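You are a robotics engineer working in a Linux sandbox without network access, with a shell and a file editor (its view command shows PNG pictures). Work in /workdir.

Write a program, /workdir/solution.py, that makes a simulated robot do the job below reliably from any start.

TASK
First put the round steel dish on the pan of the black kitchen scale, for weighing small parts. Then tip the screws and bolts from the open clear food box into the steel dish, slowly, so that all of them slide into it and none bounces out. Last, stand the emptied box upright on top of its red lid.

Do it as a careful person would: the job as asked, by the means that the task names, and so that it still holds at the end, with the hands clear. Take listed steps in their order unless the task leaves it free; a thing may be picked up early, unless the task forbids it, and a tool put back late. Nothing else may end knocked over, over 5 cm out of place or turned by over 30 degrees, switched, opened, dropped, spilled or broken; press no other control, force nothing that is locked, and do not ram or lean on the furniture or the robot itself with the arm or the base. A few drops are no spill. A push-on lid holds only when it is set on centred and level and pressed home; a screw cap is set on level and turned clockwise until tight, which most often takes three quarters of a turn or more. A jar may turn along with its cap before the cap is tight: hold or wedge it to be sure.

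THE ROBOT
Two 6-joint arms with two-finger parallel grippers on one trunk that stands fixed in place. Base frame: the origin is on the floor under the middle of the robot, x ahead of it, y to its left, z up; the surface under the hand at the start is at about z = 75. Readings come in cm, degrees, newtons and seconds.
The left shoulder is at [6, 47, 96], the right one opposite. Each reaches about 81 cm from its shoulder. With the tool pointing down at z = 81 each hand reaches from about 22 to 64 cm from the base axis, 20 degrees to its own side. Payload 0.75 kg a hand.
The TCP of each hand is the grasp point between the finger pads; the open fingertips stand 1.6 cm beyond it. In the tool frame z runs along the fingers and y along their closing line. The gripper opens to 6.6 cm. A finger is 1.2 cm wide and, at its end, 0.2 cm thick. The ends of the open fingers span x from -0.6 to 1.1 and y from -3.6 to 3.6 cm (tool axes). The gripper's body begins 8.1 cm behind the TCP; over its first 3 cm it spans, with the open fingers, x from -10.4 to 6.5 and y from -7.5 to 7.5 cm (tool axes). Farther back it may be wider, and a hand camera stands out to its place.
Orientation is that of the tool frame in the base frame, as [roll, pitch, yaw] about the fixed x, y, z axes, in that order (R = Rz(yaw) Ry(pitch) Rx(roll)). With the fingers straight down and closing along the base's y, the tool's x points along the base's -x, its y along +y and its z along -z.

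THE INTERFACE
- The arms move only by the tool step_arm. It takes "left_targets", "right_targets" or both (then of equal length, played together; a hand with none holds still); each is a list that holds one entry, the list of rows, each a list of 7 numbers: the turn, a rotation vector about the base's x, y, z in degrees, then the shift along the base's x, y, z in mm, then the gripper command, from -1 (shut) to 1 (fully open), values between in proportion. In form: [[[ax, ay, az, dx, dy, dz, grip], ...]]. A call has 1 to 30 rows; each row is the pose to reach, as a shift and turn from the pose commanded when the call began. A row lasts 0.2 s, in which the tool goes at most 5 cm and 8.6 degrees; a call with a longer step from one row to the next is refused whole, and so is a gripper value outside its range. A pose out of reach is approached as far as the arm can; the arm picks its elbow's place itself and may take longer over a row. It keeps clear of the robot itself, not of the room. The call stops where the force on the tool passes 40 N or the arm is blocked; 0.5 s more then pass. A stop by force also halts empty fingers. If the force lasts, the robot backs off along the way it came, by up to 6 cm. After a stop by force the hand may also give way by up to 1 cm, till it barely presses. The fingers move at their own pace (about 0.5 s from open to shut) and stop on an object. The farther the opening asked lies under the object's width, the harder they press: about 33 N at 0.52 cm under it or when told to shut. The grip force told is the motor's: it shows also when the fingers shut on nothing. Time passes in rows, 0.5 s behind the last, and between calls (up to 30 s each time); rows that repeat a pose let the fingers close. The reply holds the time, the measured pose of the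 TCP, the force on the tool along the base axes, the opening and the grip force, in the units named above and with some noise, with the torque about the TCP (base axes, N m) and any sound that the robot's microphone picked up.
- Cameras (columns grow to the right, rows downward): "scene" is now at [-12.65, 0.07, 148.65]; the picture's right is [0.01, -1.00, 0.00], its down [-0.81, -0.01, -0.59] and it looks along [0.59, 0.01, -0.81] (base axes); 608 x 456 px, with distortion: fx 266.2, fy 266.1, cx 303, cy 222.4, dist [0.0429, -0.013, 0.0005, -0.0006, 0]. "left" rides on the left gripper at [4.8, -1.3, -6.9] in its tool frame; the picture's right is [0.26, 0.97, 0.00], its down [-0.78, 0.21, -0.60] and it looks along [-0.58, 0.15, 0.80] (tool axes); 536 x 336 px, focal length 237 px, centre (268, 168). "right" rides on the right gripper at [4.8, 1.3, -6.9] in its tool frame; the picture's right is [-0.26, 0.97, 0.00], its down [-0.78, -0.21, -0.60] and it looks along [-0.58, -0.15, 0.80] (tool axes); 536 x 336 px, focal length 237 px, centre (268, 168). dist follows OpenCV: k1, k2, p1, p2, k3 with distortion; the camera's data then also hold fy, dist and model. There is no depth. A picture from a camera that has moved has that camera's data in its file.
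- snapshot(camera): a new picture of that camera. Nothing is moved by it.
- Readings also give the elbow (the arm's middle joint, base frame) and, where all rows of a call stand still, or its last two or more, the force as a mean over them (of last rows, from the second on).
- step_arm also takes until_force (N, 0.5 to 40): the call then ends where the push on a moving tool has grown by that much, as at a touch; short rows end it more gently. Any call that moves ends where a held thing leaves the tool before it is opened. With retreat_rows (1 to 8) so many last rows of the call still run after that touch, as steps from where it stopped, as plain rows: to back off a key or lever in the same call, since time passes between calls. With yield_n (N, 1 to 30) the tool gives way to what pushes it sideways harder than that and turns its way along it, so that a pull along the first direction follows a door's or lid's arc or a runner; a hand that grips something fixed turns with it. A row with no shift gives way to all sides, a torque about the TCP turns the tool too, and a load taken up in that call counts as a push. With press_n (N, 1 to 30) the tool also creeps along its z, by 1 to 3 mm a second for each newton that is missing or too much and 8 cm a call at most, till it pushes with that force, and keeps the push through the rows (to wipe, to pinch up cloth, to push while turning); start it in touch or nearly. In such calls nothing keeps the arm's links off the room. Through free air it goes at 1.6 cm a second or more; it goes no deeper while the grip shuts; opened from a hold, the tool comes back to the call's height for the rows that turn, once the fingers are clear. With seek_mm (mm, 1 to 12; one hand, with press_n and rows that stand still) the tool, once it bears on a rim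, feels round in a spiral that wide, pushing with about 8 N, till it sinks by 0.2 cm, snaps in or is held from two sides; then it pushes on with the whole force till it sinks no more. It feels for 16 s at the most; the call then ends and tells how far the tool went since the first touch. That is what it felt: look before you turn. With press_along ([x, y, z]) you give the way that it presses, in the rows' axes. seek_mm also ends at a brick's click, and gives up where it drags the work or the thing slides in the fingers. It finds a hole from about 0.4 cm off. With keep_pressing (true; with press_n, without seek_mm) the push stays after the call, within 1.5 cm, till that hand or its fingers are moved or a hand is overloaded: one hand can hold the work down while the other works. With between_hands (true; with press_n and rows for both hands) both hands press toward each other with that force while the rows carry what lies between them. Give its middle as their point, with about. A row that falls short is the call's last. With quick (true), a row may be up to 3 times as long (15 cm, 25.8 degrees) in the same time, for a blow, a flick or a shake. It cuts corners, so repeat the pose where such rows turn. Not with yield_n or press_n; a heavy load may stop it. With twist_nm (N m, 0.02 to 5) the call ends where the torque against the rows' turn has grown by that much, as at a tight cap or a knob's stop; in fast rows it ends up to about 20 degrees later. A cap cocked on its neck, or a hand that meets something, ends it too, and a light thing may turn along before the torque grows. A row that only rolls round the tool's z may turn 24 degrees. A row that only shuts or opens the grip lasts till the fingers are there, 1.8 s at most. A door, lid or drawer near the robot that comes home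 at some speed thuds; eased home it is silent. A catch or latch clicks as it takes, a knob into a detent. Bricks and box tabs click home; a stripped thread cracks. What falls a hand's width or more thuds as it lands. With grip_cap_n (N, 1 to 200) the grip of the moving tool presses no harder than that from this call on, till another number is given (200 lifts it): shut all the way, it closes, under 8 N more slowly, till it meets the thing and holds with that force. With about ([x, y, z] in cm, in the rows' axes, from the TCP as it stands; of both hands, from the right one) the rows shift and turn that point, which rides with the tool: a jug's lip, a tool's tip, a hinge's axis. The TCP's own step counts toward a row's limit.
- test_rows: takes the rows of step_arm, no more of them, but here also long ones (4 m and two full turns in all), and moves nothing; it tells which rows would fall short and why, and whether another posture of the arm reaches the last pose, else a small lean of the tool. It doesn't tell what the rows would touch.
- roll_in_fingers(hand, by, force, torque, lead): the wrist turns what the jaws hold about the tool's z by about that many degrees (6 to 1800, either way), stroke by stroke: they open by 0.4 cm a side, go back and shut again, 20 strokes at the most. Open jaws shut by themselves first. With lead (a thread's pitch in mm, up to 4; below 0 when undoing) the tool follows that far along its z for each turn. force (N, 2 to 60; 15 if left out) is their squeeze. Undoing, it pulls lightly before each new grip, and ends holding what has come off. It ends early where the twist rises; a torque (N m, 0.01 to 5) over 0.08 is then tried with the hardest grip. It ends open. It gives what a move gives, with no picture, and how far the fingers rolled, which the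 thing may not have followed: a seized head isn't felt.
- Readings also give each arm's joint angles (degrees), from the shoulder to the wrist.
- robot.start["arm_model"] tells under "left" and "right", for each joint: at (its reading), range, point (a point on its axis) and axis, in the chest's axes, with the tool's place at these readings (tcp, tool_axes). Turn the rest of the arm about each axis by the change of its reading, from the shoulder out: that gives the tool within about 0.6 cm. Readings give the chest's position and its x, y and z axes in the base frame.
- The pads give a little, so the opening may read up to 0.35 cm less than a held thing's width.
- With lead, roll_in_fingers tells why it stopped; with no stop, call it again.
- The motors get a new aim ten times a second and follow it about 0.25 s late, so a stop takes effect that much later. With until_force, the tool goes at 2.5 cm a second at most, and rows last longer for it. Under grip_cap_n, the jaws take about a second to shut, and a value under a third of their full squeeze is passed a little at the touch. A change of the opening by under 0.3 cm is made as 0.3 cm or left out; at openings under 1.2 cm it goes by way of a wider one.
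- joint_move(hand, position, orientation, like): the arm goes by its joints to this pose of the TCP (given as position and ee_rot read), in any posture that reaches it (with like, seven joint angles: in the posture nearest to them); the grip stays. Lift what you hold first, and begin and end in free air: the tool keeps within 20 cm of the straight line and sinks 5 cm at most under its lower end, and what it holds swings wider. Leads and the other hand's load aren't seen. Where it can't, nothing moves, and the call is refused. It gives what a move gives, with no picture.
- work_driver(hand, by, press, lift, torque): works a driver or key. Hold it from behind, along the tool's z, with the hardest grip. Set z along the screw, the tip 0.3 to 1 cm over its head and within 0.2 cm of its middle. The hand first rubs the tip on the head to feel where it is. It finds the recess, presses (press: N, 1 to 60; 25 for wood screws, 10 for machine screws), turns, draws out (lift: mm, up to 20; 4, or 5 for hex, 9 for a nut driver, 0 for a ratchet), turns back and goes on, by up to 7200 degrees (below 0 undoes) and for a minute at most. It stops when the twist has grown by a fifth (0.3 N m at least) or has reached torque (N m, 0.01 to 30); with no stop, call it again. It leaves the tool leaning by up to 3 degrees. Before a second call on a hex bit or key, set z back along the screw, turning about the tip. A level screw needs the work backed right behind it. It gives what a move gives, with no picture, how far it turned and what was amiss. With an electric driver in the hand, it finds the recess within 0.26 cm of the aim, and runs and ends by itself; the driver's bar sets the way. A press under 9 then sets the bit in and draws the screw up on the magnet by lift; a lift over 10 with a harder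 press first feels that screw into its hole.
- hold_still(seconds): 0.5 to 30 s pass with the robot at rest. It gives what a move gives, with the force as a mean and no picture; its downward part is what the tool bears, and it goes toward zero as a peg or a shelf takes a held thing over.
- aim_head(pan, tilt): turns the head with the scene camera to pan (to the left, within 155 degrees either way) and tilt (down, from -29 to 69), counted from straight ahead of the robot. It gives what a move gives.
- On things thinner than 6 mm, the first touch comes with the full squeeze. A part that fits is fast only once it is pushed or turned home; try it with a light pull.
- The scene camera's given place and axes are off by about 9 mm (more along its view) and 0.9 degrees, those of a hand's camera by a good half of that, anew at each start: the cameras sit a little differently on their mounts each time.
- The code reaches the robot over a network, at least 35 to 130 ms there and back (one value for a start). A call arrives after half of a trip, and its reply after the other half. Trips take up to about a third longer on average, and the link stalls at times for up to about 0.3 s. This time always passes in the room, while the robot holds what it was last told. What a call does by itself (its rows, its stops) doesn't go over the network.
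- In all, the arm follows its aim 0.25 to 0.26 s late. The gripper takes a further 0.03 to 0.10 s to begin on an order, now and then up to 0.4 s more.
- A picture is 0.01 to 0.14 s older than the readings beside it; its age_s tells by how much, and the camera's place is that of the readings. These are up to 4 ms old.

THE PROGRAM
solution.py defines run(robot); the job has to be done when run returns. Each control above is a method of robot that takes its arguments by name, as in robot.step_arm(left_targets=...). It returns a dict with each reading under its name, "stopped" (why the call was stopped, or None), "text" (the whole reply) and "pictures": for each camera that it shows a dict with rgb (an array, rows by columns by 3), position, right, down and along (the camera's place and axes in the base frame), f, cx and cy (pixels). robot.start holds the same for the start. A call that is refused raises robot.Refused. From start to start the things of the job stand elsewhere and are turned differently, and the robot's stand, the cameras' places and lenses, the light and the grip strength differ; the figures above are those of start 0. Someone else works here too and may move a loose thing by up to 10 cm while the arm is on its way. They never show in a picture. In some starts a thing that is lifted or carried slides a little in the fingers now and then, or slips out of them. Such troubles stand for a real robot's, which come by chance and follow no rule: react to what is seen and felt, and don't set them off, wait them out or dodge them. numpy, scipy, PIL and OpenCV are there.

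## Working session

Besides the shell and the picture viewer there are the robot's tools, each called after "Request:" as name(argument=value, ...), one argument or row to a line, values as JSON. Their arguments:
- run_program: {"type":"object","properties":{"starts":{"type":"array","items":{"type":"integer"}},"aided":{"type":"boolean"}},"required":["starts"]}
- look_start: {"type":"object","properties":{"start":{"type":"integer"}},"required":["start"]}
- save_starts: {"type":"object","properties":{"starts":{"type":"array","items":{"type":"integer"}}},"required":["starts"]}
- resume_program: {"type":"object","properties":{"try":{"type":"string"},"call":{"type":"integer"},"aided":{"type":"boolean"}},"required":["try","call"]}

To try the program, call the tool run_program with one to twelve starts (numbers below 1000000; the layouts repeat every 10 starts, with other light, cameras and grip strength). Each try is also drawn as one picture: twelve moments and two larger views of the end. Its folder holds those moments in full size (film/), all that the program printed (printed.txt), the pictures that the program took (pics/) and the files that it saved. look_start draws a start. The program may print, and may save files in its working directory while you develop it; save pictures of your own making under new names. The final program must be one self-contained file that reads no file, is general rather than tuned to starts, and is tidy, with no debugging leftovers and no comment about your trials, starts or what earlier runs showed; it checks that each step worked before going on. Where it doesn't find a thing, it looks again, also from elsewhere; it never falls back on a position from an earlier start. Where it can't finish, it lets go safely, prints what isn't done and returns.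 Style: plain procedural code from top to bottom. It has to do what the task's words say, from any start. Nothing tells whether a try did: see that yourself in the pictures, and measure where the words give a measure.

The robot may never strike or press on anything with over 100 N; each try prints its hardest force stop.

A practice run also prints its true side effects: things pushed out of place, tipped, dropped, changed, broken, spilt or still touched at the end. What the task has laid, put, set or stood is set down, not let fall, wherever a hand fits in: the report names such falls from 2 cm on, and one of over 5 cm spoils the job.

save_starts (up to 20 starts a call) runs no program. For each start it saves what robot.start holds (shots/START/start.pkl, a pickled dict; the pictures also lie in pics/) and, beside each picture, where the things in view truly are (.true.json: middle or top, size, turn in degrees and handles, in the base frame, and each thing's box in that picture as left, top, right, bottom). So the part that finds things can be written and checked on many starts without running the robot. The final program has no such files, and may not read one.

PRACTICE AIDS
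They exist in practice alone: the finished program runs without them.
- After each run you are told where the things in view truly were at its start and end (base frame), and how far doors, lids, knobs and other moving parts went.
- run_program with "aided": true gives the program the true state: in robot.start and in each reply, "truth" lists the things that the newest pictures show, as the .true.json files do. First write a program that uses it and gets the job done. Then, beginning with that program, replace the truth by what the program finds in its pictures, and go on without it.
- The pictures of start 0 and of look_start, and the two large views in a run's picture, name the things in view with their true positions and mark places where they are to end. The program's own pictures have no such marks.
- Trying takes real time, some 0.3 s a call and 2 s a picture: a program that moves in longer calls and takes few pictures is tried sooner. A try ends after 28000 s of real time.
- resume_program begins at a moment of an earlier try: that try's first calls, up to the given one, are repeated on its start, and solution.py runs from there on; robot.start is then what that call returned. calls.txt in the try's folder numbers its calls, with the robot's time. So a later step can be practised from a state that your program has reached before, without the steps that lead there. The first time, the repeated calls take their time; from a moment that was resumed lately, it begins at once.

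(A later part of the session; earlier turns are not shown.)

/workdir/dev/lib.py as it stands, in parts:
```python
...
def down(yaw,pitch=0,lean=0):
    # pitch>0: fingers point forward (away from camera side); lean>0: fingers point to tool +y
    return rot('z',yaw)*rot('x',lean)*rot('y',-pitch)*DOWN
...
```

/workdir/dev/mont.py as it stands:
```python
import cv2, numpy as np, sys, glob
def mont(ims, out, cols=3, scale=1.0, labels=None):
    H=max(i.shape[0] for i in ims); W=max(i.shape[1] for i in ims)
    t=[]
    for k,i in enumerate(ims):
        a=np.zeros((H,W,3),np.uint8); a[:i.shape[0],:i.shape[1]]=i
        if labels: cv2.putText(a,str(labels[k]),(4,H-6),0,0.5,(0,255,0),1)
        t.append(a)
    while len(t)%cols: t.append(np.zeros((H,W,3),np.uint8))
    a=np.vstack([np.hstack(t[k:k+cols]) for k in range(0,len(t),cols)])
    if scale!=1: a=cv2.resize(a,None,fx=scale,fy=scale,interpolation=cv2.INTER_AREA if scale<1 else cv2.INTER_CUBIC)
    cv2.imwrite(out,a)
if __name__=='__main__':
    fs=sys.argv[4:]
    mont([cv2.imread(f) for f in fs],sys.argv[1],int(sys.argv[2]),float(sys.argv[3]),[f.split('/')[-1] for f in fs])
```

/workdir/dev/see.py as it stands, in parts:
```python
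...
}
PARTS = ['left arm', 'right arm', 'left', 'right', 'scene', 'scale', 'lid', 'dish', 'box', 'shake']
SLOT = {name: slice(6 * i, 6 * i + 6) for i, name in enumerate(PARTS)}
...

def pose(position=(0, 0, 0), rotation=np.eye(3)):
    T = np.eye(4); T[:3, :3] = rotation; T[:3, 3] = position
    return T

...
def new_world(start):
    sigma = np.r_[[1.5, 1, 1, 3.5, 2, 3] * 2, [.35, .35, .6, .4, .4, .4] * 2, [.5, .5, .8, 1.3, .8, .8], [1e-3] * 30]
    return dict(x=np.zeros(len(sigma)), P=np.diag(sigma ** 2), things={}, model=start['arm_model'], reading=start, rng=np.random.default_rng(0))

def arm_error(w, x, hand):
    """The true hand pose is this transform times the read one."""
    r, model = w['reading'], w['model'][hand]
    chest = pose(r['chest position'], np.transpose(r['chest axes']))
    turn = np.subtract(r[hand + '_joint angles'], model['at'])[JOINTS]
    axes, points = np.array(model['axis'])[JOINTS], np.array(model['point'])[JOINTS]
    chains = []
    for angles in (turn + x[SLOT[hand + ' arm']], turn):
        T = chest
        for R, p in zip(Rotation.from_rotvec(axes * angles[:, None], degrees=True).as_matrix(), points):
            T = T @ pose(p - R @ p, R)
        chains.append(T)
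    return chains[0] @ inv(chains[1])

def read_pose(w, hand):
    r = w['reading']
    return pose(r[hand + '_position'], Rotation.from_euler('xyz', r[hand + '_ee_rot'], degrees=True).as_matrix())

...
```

View /workdir/start0/pics/000_scene.png

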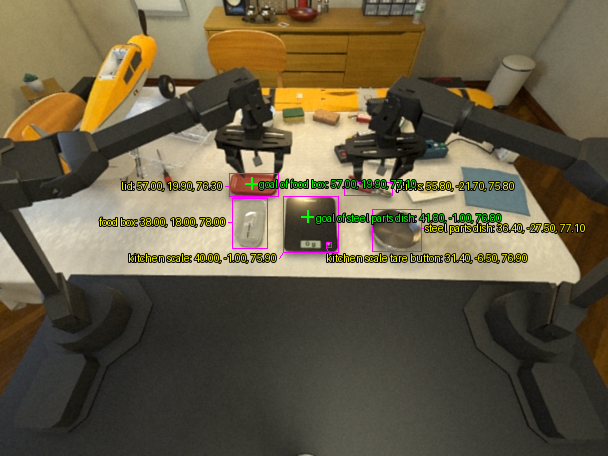

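```bash
cd /workdir; cp solution.py dev/exp007.py; cat > dev/main.py <<'EOF'
"""Put the steel dish on the scale, tip the screws into it, and stand the emptied box on its lid.

Things are found by fitting their shapes to the edges in the pictures. The same fits feed a Kalman
filter that learns how far the joints and cameras are off from their readings, so the hands are
steered by their true poses. Poses are 4 x 4 matrices in the base frame; units are cm and degrees.
"""
import cv2
import numpy as np
from numpy.linalg import inv, norm
from scipy.spatial.transform import Rotation

TABLE = 75.0

# A shape is a stack of rings (radius, height) round a rectangular core (half length, half width).
# rim: the ring that shows from all sides; slack: how far the real thing may lie from the shape;
# least: the weakest fit that counts as seeing it; hand: the hand that works on its side.
SHAPES = {
    'scale': dict(core=(8.95, 6.45), rings=[(2.05, 0), (2, 1.77)],
                  rim=None, slack=.1, least=.15, hand='right'),
    'lid': dict(core=(5.38, 1.77), rings=[(3.08, .6), (3, 2.12)],
                rim=None, slack=.1, least=.15, hand='left'),
    'dish': dict(core=(0, 0), rings=[(6.1, 1), (7.38, 4.2)],
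                 rim=1, slack=.1, least=.15, hand='right'),
    'box': dict(core=(5.35, 1.78), rings=[(1.78, .3), (2.3, 6.05), (2.76, 6.07), (2.78, 5.65)],
                rim=1, slack=.3, least=.1, hand='left'),
}
# What the dish and the box are to stand on, and where in its frame. The pan lies behind the display.
SEATS = {'dish': ('scale', (1.8, 0, 1.8)), 'box': ('lid', (0, 0, 2.05))}

SIDE = {'left': 1, 'right': -1}
JOINTS = [0, 1, 3, 4, 5, 6]
# The open fingers in the left hand's picture; the right hand's picture is its mirror image.
FINGERS = [[(0, 80), (192, 78), (198, 125), (85, 336), (0, 336)],
           [(335, 150), (352, 122), (536, 250), (536, 336), (372, 336)]]
DIRECTIONS = 12

# The filter keeps six numbers for each part: an arm's joint offsets, or a small shift and turn of
# a camera on its mount, of a thing, or of the newest picture alone.
PARTS = ['left arm', 'right arm', 'left', 'right', 'scene', *SHAPES, 'shake']
SLOT = {part: slice(6 * i, 6 * i + 6) for i, part in enumerate(PARTS)}


class Setback(Exception):
    """A step did not work out."""


# ---------------------------------------------------------------- poses

def pose(position=(0, 0, 0), rotation=np.eye(3)):
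    T = np.eye(4)
    T[:3, :3], T[:3, 3] = rotation, position
    return T


def turn(axes, *angles):
    """The rotation by these angles about the named fixed axes, in that order."""
    return Rotation.from_euler(axes, [angles], degrees=True).as_matrix()[0]


def twist(v):
    """The pose for a shift and a rotation vector, or the poses for many."""
    v = np.asarray(v, float)
    T = np.zeros(v.shape[:-1] + (4, 4))
    T[..., :3, :3] = Rotation.from_rotvec(v[..., 3:], degrees=True).as_matrix()
    T[..., :3, 3], T[..., 3, 3] = v[..., :3], 1
    return T


def difference(start, goal):
    """The shift and the rotation vector that lead from one pose to another."""
    rotation = Rotation.from_matrix(goal[:3, :3] @ start[:3, :3].T)
    return np.r_[goal[:3, 3] - start[:3, 3], rotation.as_rotvec(degrees=True)]


def heading(T):
    return np.degrees(np.arctan2(T[1, 0], T[0, 0]))


def level(T, rise=0.0):
    return pose(T[:3, 3] + [0, 0, rise], turn('z', heading(T)))


def downward(yaw, pitch=0, lean=0):
    """A hand pointing down, pitched forward, leaning to its left, then turned by yaw."""
    return turn('yxz', 180 - pitch, lean, yaw)


# ---------------------------------------------------------------- what is believed of the world

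def new_world(robot):
    arm, hand_camera = [1.5, 1, 1, 3.5, 2, 3], [.35, .35, .6, .4, .4, .4]
    sigma = np.r_[arm, arm, hand_camera, hand_camera, [.5, .5, .8, 1.3, .8, .8], np.zeros(30)]
    return dict(robot=robot, reading=robot.start, x=np.zeros(len(sigma)), P=np.diag(sigma ** 2),
                things={}, holder={}, origin={}, grip={'left': 1, 'right': 1},
                random=np.random.default_rng(0))


def arm_error(world, hand, x):
    """The transform from a hand's read pose to its true pose, in the arm's present posture."""
    reading, model = world['reading'], world['robot'].start['arm_model'][hand]
    read = np.subtract(reading[hand + '_joint angles'], model['at'])[JOINTS]
    axes, points = np.array(model['axis'])[JOINTS], np.array(model['point'])[JOINTS]
    chains = []
    for angles in (read + x[SLOT[hand + ' arm']], read):
        T = pose(reading['chest position'], np.transpose(reading['chest axes']))
        for R, p in zip(Rotation.from_rotvec(axes * angles[:, None], degrees=True).as_matrix(), points):
            T = T @ pose(p - R @ p, R)
        chains.append(T)
    return chains[0] @ inv(chains[1])


def hand_pose(world, hand, x=None):
    reading = world['reading']
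    read = pose(reading[hand + '_position'], turn('xyz', *reading[hand + '_ee_rot']))
    return arm_error(world, hand, world['x'] if x is None else x) @ read


def thing_pose(world, name, x=None):
    x = world['x'] if x is None else x
    if name in world['holder']:
        return hand_pose(world, world['holder'][name], x) @ twist(x[SLOT[name]]) @ world['things'][name]
    return world['things'][name] @ twist(x[SLOT[name]])


def camera_pose(world, view, x):
    camera = view['camera']
    T = view['pose'] @ twist(x[SLOT[camera]] + x[SLOT['shake']])
    return T if camera == 'scene' else arm_error(world, camera, x) @ T


def seen_pose(world, view, name, x):
    return inv(camera_pose(world, view, x)) @ thing_pose(world, name, x)


def loosen(world, part, sigma):
    world['P'][SLOT[part], SLOT[part]] += np.diag(np.square(sigma))


def forget(world, part, sigma):
    slot = SLOT[part]
    world['x'][slot] = world['P'][slot] = world['P'][:, slot] = 0
    loosen(world, part, sigma)


def seat(world, name):
    base, offset = SEATS[name]
    return level(thing_pose(world, base) @ pose(offset))


def footing(world, name, places):
    """The height at which a thing stands at these places, and whether it stands flat there."""
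    base, offset = SEATS.get(name, (None, None))
    if base not in world['things']:
        return np.full(len(places), TABLE), np.full(len(places), name != 'lid')
    T, shape = thing_pose(world, base), SHAPES[base]
    local = abs((places - T[:2, 3]) @ T[:2, :2])
    outside = norm(np.maximum(local - shape['core'], 0), axis=1) - shape['rings'][0][0]
    return TABLE + offset[2] * (outside < 0), (outside > 7) | ((outside < -2) & (base == 'scale'))


def believe_standing(world, name, T, spread):
    """Start afresh from the belief that a thing stands within about `spread` of this pose."""
    (height,), (flat,) = footing(world, name, T[None, :2, 3])
    world['holder'].pop(name, None)
    world['things'][name] = level(T, height - T[2, 3])
    upright = [.02, .1, .1] if flat else [.3, 3, 3]
    forget(world, name, [spread, spread, *upright, 0 if name == 'dish' else 3 * spread])


# ---------------------------------------------------------------- shapes in pictures

def surface(name, count):
    """Points round each ring, their tangents, and the normals of the faces under and over them."""
    (a, b), rings, up = SHAPES[name]['core'], np.array(SHAPES[name]['rings']), np.array([0, 0, 1.0])
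    angle = np.radians(np.r_[np.add.outer([0, 90, 180, 270], np.linspace(0, 90, 10)).ravel(), 360])
    corner = np.repeat([(a, b), (-a, b), (-a, -b), (a, -b), (a, b)], [10, 10, 10, 10, 1], axis=0)
    edge = corner + rings[:, 0].max() * np.c_[np.cos(angle), np.sin(angle)]
    length = np.r_[0, np.cumsum(norm(np.diff(edge, axis=0), axis=1))]
    stations = (np.arange(count) + .5) / count * length[-1]
    x, y, angle = (np.interp(stations, length, v) for v in (*corner.T, angle))
    core, out = np.c_[x, y, 0 * x], np.c_[np.cos(angle), np.sin(angle), 0 * x]
    points = np.concatenate([core + r * out + z * up for r, z in rings])
    faces = np.concatenate([dz * out - dr * up for dr, dz in [(1, 0), *np.diff(rings, axis=0), (-1, 0)]])
    return points, np.tile(np.cross(up, out), (len(rings), 1)), faces[:-count], faces[count:]


def project(view, T, points):
    """The pixels of a thing's points, for one pose or many in the camera's frame."""
    seen = points @ np.swapaxes(T[..., :3, :3], -1, -2) + T[..., None, :3, 3]
    x, y = (np.clip(seen[..., i] / np.maximum(seen[..., 2], 1e-3), -1.6, 1.6) for i in (0, 1))
    if 'dist' in view:
        (k1, k2, p1, p2, k3), r2 = view['dist'], x * x + y * y
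        scale = 1 + r2 * (k1 + r2 * (k2 + r2 * k3))
        x, y = (x * scale + 2 * p1 * x * y + p2 * (r2 + 2 * x * x),
                y * scale + 2 * p2 * x * y + p1 * (r2 + 2 * y * y))
    return np.stack([view['f'] * x + view['cx'], view.get('fy', view['f']) * y + view['cy']], -1)


def outline(view, name, T, count):
    """A shape's points, their places and normal angles in the picture, and how well each shows."""
    points, tangents, under, over = surface(name, count)
    eye = inv(T)[..., :3, 3]
    sees_under, sees_over = (eye @ face.T > (face * points).sum(1) for face in (under, over))
    is_edge = (sees_under != sees_over) | (np.arange(len(points)) // count == SHAPES[name]['rim'])
    places = project(view, T, points)
    along = (project(view, T, points + .05 * tangents) - places) / .05
    broadside = np.minimum(1, norm(along, axis=-1) * norm(eye, axis=-1, keepdims=True) / view['f'])
    return points, places, np.arctan2(along[..., 0], -along[..., 1]), is_edge * broadside


def pixels(view, places):
    """Row and column indices for places in the picture, kept within it."""
    index = np.clip(np.rint(places), 0, np.array(view['clear'].shape[::-1]) - 1).astype(int)
    return index[..., 1], index[..., 0]


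def grow(mask, size):
    return cv2.dilate(np.uint8(mask), np.ones((size, size), np.uint8)) > 0


def read_picture(world, camera, picture):
    """A view: the picture, its colour gradients, and its thin edges sorted by direction."""
    axes = np.transpose([picture['right'], picture['down'], picture['along']])
    view = dict(picture, camera=camera, pose=pose(picture['position'], Rotation.from_matrix(axes).as_matrix()))
    forget(world, 'shake', [.1, .1, .3, .05, .05, .05] if camera == 'scene' else [.08, .08, .15, .15, .15, .15])

    r, g, b = cv2.GaussianBlur(picture['rgb'].astype(np.float32), (0, 0), .9).transpose(2, 0, 1)
    grey = (r + g + b) / 3
    view['brightness'], view['red'] = grey / (np.percentile(grey, 70) + 1), r > 1.45 * g + 10
    colour = np.dstack([grey, r - g, (r + g) / 2 - b])
    light = cv2.GaussianBlur(grey, (0, 0), 8)[..., None] + 60
    view['gx'], view['gy'] = (cv2.Sobel(colour, -1, *d, scale=1 / 8) / light for d in ((1, 0), (0, 1)))

    clear = np.pad(np.ones_like(grey, np.uint8)[4:-4, 4:-4], 4)
    if camera != 'scene':
        cv2.fillPoly(clear, np.int32(FINGERS), 0)
    view['clear'] = (clear[:, ::-1] if camera == 'right' else clear) > 0

    v, u = np.mgrid[-6:7, -6:7]
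    slopes, crests = [], []
    for angle in np.arange(DIRECTIONS) * np.pi / DIRECTIONS:
        c, s = np.cos(angle), np.sin(angle)
        across, along = c * u + s * v, c * v - s * u
        streak = np.exp(-.5 * (across / .5) ** 2 - .5 * (along / 2.5) ** 2)
        slope = norm(cv2.filter2D(c * view['gx'] + s * view['gy'], -1, streak / streak.sum()), axis=2)
        slopes.append(slope)
        crests.append(slope >= .9 * cv2.dilate(slope, np.uint8((abs(across) < 2.3) & (abs(along) < .6))))
    slopes = np.float32(slopes)
    view['grain'] = 4 * np.median(slopes) + .002
    edges = np.maximum(slopes - 1.5 * np.roll(slopes, DIRECTIONS // 2, 0), 0)
    view['edges'] = edges / (edges + view['grain']) * crests * (slopes > .8 * slopes.max(0))
    return view


def single_out(world, view, name):
    """Note in the view where a thing can show, and the edges that may be its own, blurred to three widths."""
    free = view['clear'].copy()
    for other in PARTS[PARTS.index('scale'):PARTS.index(name)]:
        if other in world['things']:
            _, places, _, shown = outline(view, other, seen_pose(world, view, other, world['x']), 300)
            taken = np.zeros_like(free)
            taken[pixels(view, places[shown > 0])] = True
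            free &= ~grow(taken, 5)
    if name == 'box':
        free &= ~grow(view['brightness'] < .35, 7)
    tint = {'scale': view['brightness'] < .5, 'lid': view['red']}.get(name, free)
    edges = np.float32(view['edges'] * (free & grow(tint, 7)))
    maps = []
    for size, blur in ((7, 2), (3, 1.3), (3, .6)):
        disc = cv2.getStructuringElement(cv2.MORPH_ELLIPSE, (size, size))
        wide = np.array([cv2.GaussianBlur(cv2.dilate(e, disc), (0, 0), blur) for e in edges])
        maps.append(wide - cv2.GaussianBlur(wide.mean(0), (0, 0), 8))
    view[name] = dict(free=free, maps=maps)


def support(view, name, T, sharpness, count=40):
    """How much edge lies along a shape's outline at each pose, and how much of the outline shows."""
    _, places, angle, shown = outline(view, name, T, count)
    index = pixels(view, places)
    shown = shown * view[name]['free'][index]
    direction = np.rint(angle * DIRECTIONS / np.pi).astype(int) % DIRECTIONS
    edge = view[name]['maps'][sharpness][(direction, *index)]
    return (edge * shown).sum(-1) / count, shown.sum(-1) / count


def quality(world, view, name, x):
    edge, shown = support(view, name, seen_pose(world, view, name, x), 2, 120)
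    return edge / (shown + .2)


# ---------------------------------------------------------------- fitting

def sensitivity(world, view, name, x):
    """A thing's pose in the camera's frame, and how that changes with each of the filter's numbers."""
    T = seen_pose(world, view, name, x)
    J = np.zeros((6, len(x)))
    hands = {view['camera'], world['holder'].get(name)} & set(SIDE)
    for part in ['shake', view['camera'], name, *(hand + ' arm' for hand in hands)]:
        for i in range(len(x))[SLOT[part]]:
            varied = seen_pose(world, view, name, x + .01 * (np.arange(len(x)) == i))
            J[:, i] = difference(np.eye(4), inv(T) @ varied) / .01
    return T, J


def search(world, view, names):
    """Among the states that the belief allows, home in on the one whose outlines meet most edges."""
    linear = [(name, *sensitivity(world, view, name, world['x'])) for name in names]
    root = np.linalg.cholesky(world['P'] + 1e-9 * np.eye(len(world['x'])))
    effect = np.vstack([J * np.c_[[1, 1, 1, .15, .15, .15]] for _, _, J in linear]) @ root
    _, strength, directions = np.linalg.svd(effect, full_matrices=False)
    modes, finest = root @ directions.T, .04 / np.maximum(strength, .04)
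    guesses = np.vstack([0 * strength, world['random'].normal(0, 1.3, (3000, len(strength)))])
    for stage in range(9):
        changes = guesses @ modes.T
        score = sum(support(view, name, T @ twist(changes @ J.T), stage // 3)[0] for name, T, J in linear)
        best = guesses[np.argsort(.004 * (guesses ** 2).sum(1) - score)[:max(8, 60 >> stage // 2)]]
        near = np.repeat(best, 800 // len(best), 0)
        scatter = .35 * finest ** ((stage + 1) / 9)
        guesses = np.vstack([best, near + world['random'].normal(size=near.shape) * scatter])
    return world['x'] + modes @ best[0]


def nearest_edges(view, places, normals, reach):
    """How far along each normal the likeliest edge lies, and its strength from 0 to 1."""
    offsets = np.arange(-reach, reach + .01, .25)
    lines = np.float32(places[:, None] + offsets[:, None] * normals[:, None])
    gx, gy = (cv2.remap(view[key], lines, None, cv2.INTER_CUBIC) for key in ('gx', 'gy'))
    c, s = normals.T[:, :, None, None]
    across, along = norm(c * gx + s * gy, axis=2), norm(c * gy - s * gx, axis=2)
    crest = (across[:, 1:-1] >= across[:, :-2]) & (across[:, 1:-1] > across[:, 2:])
    edge = np.maximum(across - 1.5 * along, 0) * np.pad(crest, ((0, 0), (1, 1)))
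    edge = edge / (edge + view['grain'])
    pick = np.argmax(edge * np.exp(-.5 * (offsets / reach) ** 2), 1)
    return offsets[pick], edge[np.arange(len(places)), pick]


def refine(world, view, names, x):
    """The filter's update, iterated from the state x: the new state and its covariance."""
    prior = inv(world['P'] + 1e-9 * np.eye(len(x)))
    for reach in (4, 3, 2.5, 2.5):
        information, pull = prior.copy(), prior @ (world['x'] - x)
        for name in names:
            T, J = sensitivity(world, view, name, x)
            points, places, angle, shown = outline(view, name, T, 120)
            use = shown * view[name]['free'][pixels(view, places)] > 0
            if use.sum() < 10:
                continue
            normals = np.c_[np.cos(angle[use]), np.sin(angle[use])]
            offset, strength = nearest_edges(view, places[use], normals, reach)
            moved = project(view, T @ twist(.01 * np.eye(6)), points[use]) - places[use]
            A = (moved * normals).sum(2).T / .01 @ J
            variance = 1 + (SHAPES[name]['slack'] * view['f'] / norm(T[:3, 3])) ** 2
            weight = shown[use] * strength * (strength > .2) / (1 + (offset / (.4 * reach)) ** 2) / variance
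            information += A.T @ (A * weight[:, None])
            pull += A.T @ (weight * offset)
        x = x + np.linalg.solve(information, pull)
    return x, inv(information)


def observe(world, view, names):
    """Learn from those of the things that show about where they are believed to be; return them."""
    for name in names:
        single_out(world, view, name)
    x = search(world, view, names)
    seen = [name for name in names if quality(world, view, name, x) > SHAPES[name]['least']]
    if seen:
        world['x'], world['P'] = refine(world, view, seen, x)
    return seen


def sweep(world, view, name):
    """The few likeliest poses of a thing that stands anywhere within its hand's reach."""
    camera, side = camera_pose(world, view, world['x']), SIDE[SHAPES[name]['hand']]
    step = 3.5 * (camera[2, 3] - TABLE) / view['f']
    across = np.arange(-35, 35, step) if name == 'scale' else side * np.arange(-12, 52, step)
    headings = {'dish': [0], 'scale': np.arange(-90, 90, 10)}.get(name, np.arange(-110, 70, 10))
    grid = np.reshape(np.meshgrid(np.arange(15, 70, step), across, 0, 0, 0, headings), (6, -1)).T
    grid[:, 2] = footing(world, name, grid[:, :2])[0]
    score = np.concatenate([support(view, name, inv(camera) @ twist(part), 0, 20)[0]
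                            for part in np.array_split(grid, len(grid) // 2000 + 1)])
    poses = []
    for _ in range(3):
        best = grid[score.argmax()]
        poses.append(twist(best))
        score[norm(grid[:, :2] - best[:2], axis=1) < 6] = -1
    return poses


def locate(world, view, name, anywhere=False):
    """Find a standing thing where it was, near there, or anywhere; tell whether it was found."""
    single_out(world, view, name)
    starts = [None, thing_pose(world, name)] if name in world['things'] else []
    results = []
    for start in starts + (sweep(world, view, name) if anywhere else []):
        trial = dict(world, **{key: world[key].copy() for key in ('x', 'P', 'things')})
        if start is not None:
            believe_standing(trial, name, start, 4)
        x = search(trial, view, [name])
        if start is not None:
            loosen(trial, name, [10, 10, 0, 0, 0, 0])
        fit = quality(trial, view, name, x)
        results.append((fit * (1.2 if start is None else 1), fit, trial, x))
    _, fit, trial, x = max(results, key=lambda result: result[0])
    if fit < SHAPES[name]['least']:
        return False
    world['things'] = trial['things']
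    world['x'], world['P'] = refine(trial, view, [name], x)
    return True
EOF
cat > dev/o2.py <<'EOF'
import sys,pickle,time,cv2,numpy as np,types,copy
sys.path.insert(0,'/workdir/dev')
import main
from main import *
from mont import mont
np.set_printoptions(precision=2,suppress=True,linewidth=200)
NAME={'scale':'kitchen scale','lid':'lid','dish':'steel parts dish','box':'food box'}
HALF={'scale':.9,'lid':1.3,'dish':2.1,'box':3.05}
def load(run):
    return pickle.load(open(f'/workdir/runs/{run}/start.pkl','rb')),pickle.load(open(f'/workdir/runs/{run}/log.pkl','rb'))
def world_of(st): return new_world(types.SimpleNamespace(start=st))
def truth(e,name):
    t=e.get('truth')
    if not t: return None
    t=t['things'] if isinstance(t,dict) else t
    t=[x for x in t if x['name']==NAME.get(name,name)]
    return t[0] if t else None
def centre(w,name): return (thing_pose(w,name)@[0,0,HALF[name],1])[:3]
def err(w,e,name):
    t=truth(e,name)
    return centre(w,name)-t['centre'] if t and name in w['things'] else np.full(3,np.nan)
def clone(w): return dict(w,**{k:w[k].copy() for k in ('x','P','things','holder')})
def view_of(w,e):
    w['reading']=e['r']; return read_picture(w,e['cam'],e['pic'])
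def overlay(w,view,names,s=1):
    im=view['rgb'][...,::-1].copy()
    if s!=1: im=cv2.resize(im,None,fx=s,fy=s,interpolation=cv2.INTER_CUBIC)
    for name in names:
        if name not in w['things']: continue
        _,uv,_,shown=outline(view,name,seen_pose(w,view,name,w['x']),80)
        shown=shown>0
        for k,u in zip(np.nonzero(shown)[0],uv[shown]):
            cv2.circle(im,tuple(np.rint(((u+.5)*s-.5)*16).astype(int)),12,[(0,255,0),(255,0,255),(0,0,255),(255,255,0),(255,0,0)][k//80],-1,cv2.LINE_AA,4)
    return im
RUNS=['007_start%d'%k for k in (10,12,13,14,15,16)]+['006_start%d'%k for k in (7,8,9,11)]
def pmap(f,xs):
    from multiprocessing import Pool
    cv2.setNumThreads(1)
    with Pool(2) as p: return p.map(f,xs,1)
EOF
cat > dev/u1.py <<'EOF'
from o2 import *
Q=[]
oq=main.quality
def q2(world,view,name,x):
    v=oq(world,view,name,x); Q.append((name,v,(thing_pose(world,name,x)@[0,0,HALF[name],1])[:3])); return v
main.quality=q2
def job(run):
    st,L=load(run); w=world_of(st); out=[]
    e=L[0]; t0=time.time(); v=view_of(w,e)
    for n in SHAPES:
        Q.clear(); ok=locate(w,v,n,True)
        t=truth(e,n)
        out.append(f"{n} {ok} {err(w,e,n).round(1)} "+' '.join(f"{q*100:.0f}({np.linalg.norm(p-t['centre']):.0f})" for _,q,p in Q))
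    return f"{run} {e['tag']} {e['cam']} {time.time()-t0:.1f}s\n   "+'\n   '.join(out)
if __name__=='__main__':
    for o in pmap(job,RUNS): print(o)
EOF
export OMP_NUM_THREADS=1; python3 -c "
import sys; sys.path.insert(0,'dev')
import main,lib,numpy as np
print(abs(main.downward(30,20,10)-lib.down(30,20,10).as_matrix()).max())
import pickle
L=pickle.load(open('runs/006_start11/log.pkl','rb')); print([(e['tag'],e['cam']) for e in L])"; python3 dev/u1.py
```

```text
2.220446049250313e-16
[('survey', 'scene'), ('dishlook', 'right'), ('dishlook', 'scene'), ('dishnear', 'right'), ('dishnear', 'scene'), ('dishup', 'right'), ('dishup', 'scene'), ('dishover', 'scene'), ('dishdown', 'scene'), ('watch', 'right'), ('watch', 'scene'), ('boxlook', 'left'), ('boxlook', 'scene'), ('boxnear', 'left'), ('boxnear', 'scene'), ('boxshut', 'left'), ('boxshut', 'scene'), ('boxup', 'left'), ('boxup', 'scene'), ('pour61high', 'right'), ('pour61high', 'scene'), ('pour61high', 'left'), ('pour61', 'right'), ('pour77', 'right'), ('pour89', 'right'), ('pour89', 'scene'), ('pour89', 'left'), ('pour101', 'right'), ('pour121', 'right'), ('pour121', 'scene'), ('pour121', 'left'), ('poured', 'right'), ('poured', 'scene'), ('lidover', 'right'), ('lidover', 'left'), ('lidover', 'scene'), ('liddown', 'right'), ('liddown', 'left'), ('liddown', 'scene'), ('end', 'right'), ('end', 'left'), ('end', 'scene')]multiprocessing.pool.RemoteTraceback: 
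"""
Traceback (most recent call last):
  File "/workdir/dev/u1.py", line 13, in job
    out.append(f"{n} {ok} {err(w,e,n).round(1)} "+' '.join(f"{q*100:.0f}({np.linalg.norm(p-t['centre']):.0f})" for _,q,p in Q))
                                                  ~~~~~~~~^^^^^^^^^^^^^^^^^^^^^^^^^^^^^^^^^^^^^^^^^^^^^^^^^^^^^^^^^^^^^^^^^^^^
  File "/workdir/dev/u1.py", line 13, in <genexpr>
    out.append(f"{n} {ok} {err(w,e,n).round(1)} "+' '.join(f"{q*100:.0f}({np.linalg.norm(p-t['centre']):.0f})" for _,q,p in Q))
                                                                                           ~^^^^^^^^^^
TypeError: 'NoneType' object is not subscriptable
"""

The above exception was the direct cause of the following exception:

Traceback (most recent call last):
  File "/workdir/dev/u1.py", line 16, in <module>
    for o in pmap(job,RUNS): print(o)
             ~~~~^^^^^^^^^^
  File "/workdir/dev/o2.py", line 39, in pmap
    with Pool(2) as p: return p.map(f,xs,1)
                              ~~~~~^^^^^^^^
TypeError: 'NoneType' object is not subscriptable
```

```bash
cd /workdir; python3 - <<'EOF'
s=open('dev/o2.py').read()
s=s.replace("""    t=[x for x in t if x['name']==NAME.get(name,name)]
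""","""    a=t; t=[x for x in t if x['name']==NAME.get(name,name)]
    if not t and name=='scale': t=[dict(centre=np.array(x['top'])-[1.8,0,.9]) for x in a if x['name']=='kitchen scale pan']
""")
s=s.replace("def clone(w)","""def tc(L,e,name):
    i=[k for k,x in enumerate(L) if x is e][0]
    for x in sorted(range(len(L)),key=lambda k:abs(k-i)):
        t=truth(L[x],name)
        if t: return np.array(t['centre'])
def clone(w)""")
open('dev/o2.py','w').write(s)
s=open('dev/u1.py').read()
s=s.replace("t=truth(e,n)","t={'centre':tc(L,e,n)}")
open('dev/u1.py','w').write(s)
EOF
export OMP_NUM_THREADS=1; python3 dev/u1.py
```

```text
multiprocessing.pool.RemoteTraceback: 
"""
Traceback (most recent call last):
  File "/workdir/dev/u1.py", line 8, in job
    st,L=load(run); w=world_of(st); out=[]
         ~~~~^^^^^
  File "/workdir/dev/o2.py", line 10, in load
    return pickle.load(open(f'/workdir/runs/{run}/start.pkl','rb')),pickle.load(open(f'/workdir/runs/{run}/log.pkl','rb'))
                       ~~~~^^^^^^^^^^^^^^^^^^^^^^^^^^^^^^^^^^^^^^^
FileNotFoundError: [Errno 2] No such file or directory: '/workdir/runs/006_start7/start.pkl'
"""

The above exception was the direct cause of the following exception:

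Traceback (most recent call last):
  File "/workdir/dev/u1.py", line 16, in <module>
    for o in pmap(job,RUNS): print(o)
             ~~~~^^^^^^^^^^
  File "/workdir/dev/o2.py", line 45, in pmap
    with Pool(2) as p: return p.map(f,xs,1)
                              ~~~~~^^^^^^^^
FileNotFoundError: [Errno 2] No such file or directory: '/workdir/runs/006_start7/start.pkl'
```

```bash
cd /workdir; for k in 7 8 9 11; do cp shots/$k/start.pkl runs/006_start$k/start.pkl; done; export OMP_NUM_THREADS=1; python3 dev/u1.py
```

```text
007_start10 survey scene 3.5s
   scale True [ 4.3 -0.7  0. ] 47(3) 45(1) 20(30)
   lid True [ 4.3 -1.4  0.1] 68(5) 68(5) 68(5)
   dish True [ 2.6 -1.1  0. ] 46(4) 24(41) 17(25)
   box True [ 3.2 -0.5  0.1] 33(3) 24(12) 27(21)
007_start12 survey scene 4.7s
   scale True [3.3 0.6 0. ] 60(1) 58(2) 58(3)
   lid True [2.7 0.2 0.3] 64(3) 64(3) 63(3)
   dish True [2.3 0.4 0. ] 42(3) 16(25) 23(40)
   box True [ 22.9 -40.4   0. ] 27(2) 30(46) 27(2)
007_start13 survey scene 3.6s
   scale True [ 4.8  0.2 -0. ] 55(5) 31(6) 46(2)
   lid True [ 4.8 -0.   0.1] 68(5) 68(5) 68(5)
   dish True [4.1 0.  0. ] 40(5) 26(48) 25(24)
   box True [ -4.8 -23.1   0. ] 34(4) 31(48) 35(24)
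007_start14 survey scene 4.1s
   scale True [ 2.1 -0.5  0. ] 57(2) 56(1) 49(3)
   lid True [ 1.6 -0.9  0.2] 68(2) 68(2) 67(2)
   dish True [ 1.2 -0.5  0. ] 48(2) 23(25) 17(28)
   box True [ 0.9 -0.3  0.1] 34(1) 18(27) 18(26)
007_start15 survey scene 3.5s
   scale True [ 4.1 -0.2  0. ] 61(3) 35(20) 33(7)
   lid True [ 3.6 -0.6  0.2] 66(4) 66(4) 65(4)
   dish True [ 3.1 -0.1  0. ] 48(4) 19(27) 22(40)
   box True [ 2.8 -0.7  0.1] 31(2) 31(47) 32(2)
007_start16 survey scene 3.7s
   scale True [3.5 0.6 0. ] 55(4) 56(2) 39(6)
   lid True [ 3.3 -0.2  0.3] 65(4) 65(4) 64(4)
   dish True [ 2.2 -0.5  0. ] 47(3) 26(32) 19(27)
   box True [ 2.4 -0.7  0.1] 35(2) 35(2) 34(2)
006_start7 survey scene 3.8s
   scale True [ 3.5 -0.6  0. ] 48(2) 46(1) 26(23)
   lid True [ 2.8 -0.8  0.2] 65(3) 65(3) 65(3)
   dish True [ 2.8 -0.8 -0. ] 43(4) 22(38) 23(46)
   box True [ 2.1 -0.5  0.1] 26(2) 18(26) 18(26)
006_start8 survey scene 3.5s
   scale True [ 2.5 -0.3  0. ] 64(1) 64(0) 31(29)
   lid True [ 2.1 -0.7  0.2] 68(2) 68(2) 67(2)
   dish True [ 1.3 -0.5  0. ] 49(3) 23(44) 25(45)
   box True [ 1.3 -0.6  0.1] 38(1) 31(46) 38(2)
006_start9 survey scene 3.4s
   scale True [ 4.2 -1.2  0. ] 59(4) 41(21) 32(6)
   lid True [ 3.6 -1.4  0.2] 66(4) 66(4) 66(4)
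   dish True [ 3.3 -1.6  0. ] 46(4) 22(30) 23(45)
   box True [ 2.9 -1.6  0.1] 35(3) 35(3) 34(38)
006_start11 survey scene 3.6s
   scale True [2.  0.3 0. ] 55(1) 53(2) 39(9)
   lid True [1.5 0.  0.2] 67(2) 67(2) 67(2)
   dish True [0.9 0.2 0. ] 45(2) 25(42) 19(26)
   box True [0.8 0.3 0.1] 33(1) 20(27) 32(1)
```

```bash
cd /workdir; cat > dev/u2.py <<'EOF'
from o2 import *
def job(run):
    st,L=load(run); w=world_of(st); e=L[0]; v=view_of(w,e)
    for n in SHAPES: locate(w,v,n,True)
    im=overlay(w,v,SHAPES,2)[330:640,250:1000]
    m=cv2.resize(np.uint8(np.clip((v['edges'].max(0)*v['box']['free']),0,1)*255),None,fx=2,fy=2)[330:640,250:1000]
    return [im,np.dstack([m]*3)]
if __name__=='__main__':
    mont(sum(pmap(job,['007_start12','007_start13','006_start9']),[]),'/workdir/m.png',2)
EOF
export OMP_NUM_THREADS=1; python3 dev/u2.py
```

```text
(no output)
```

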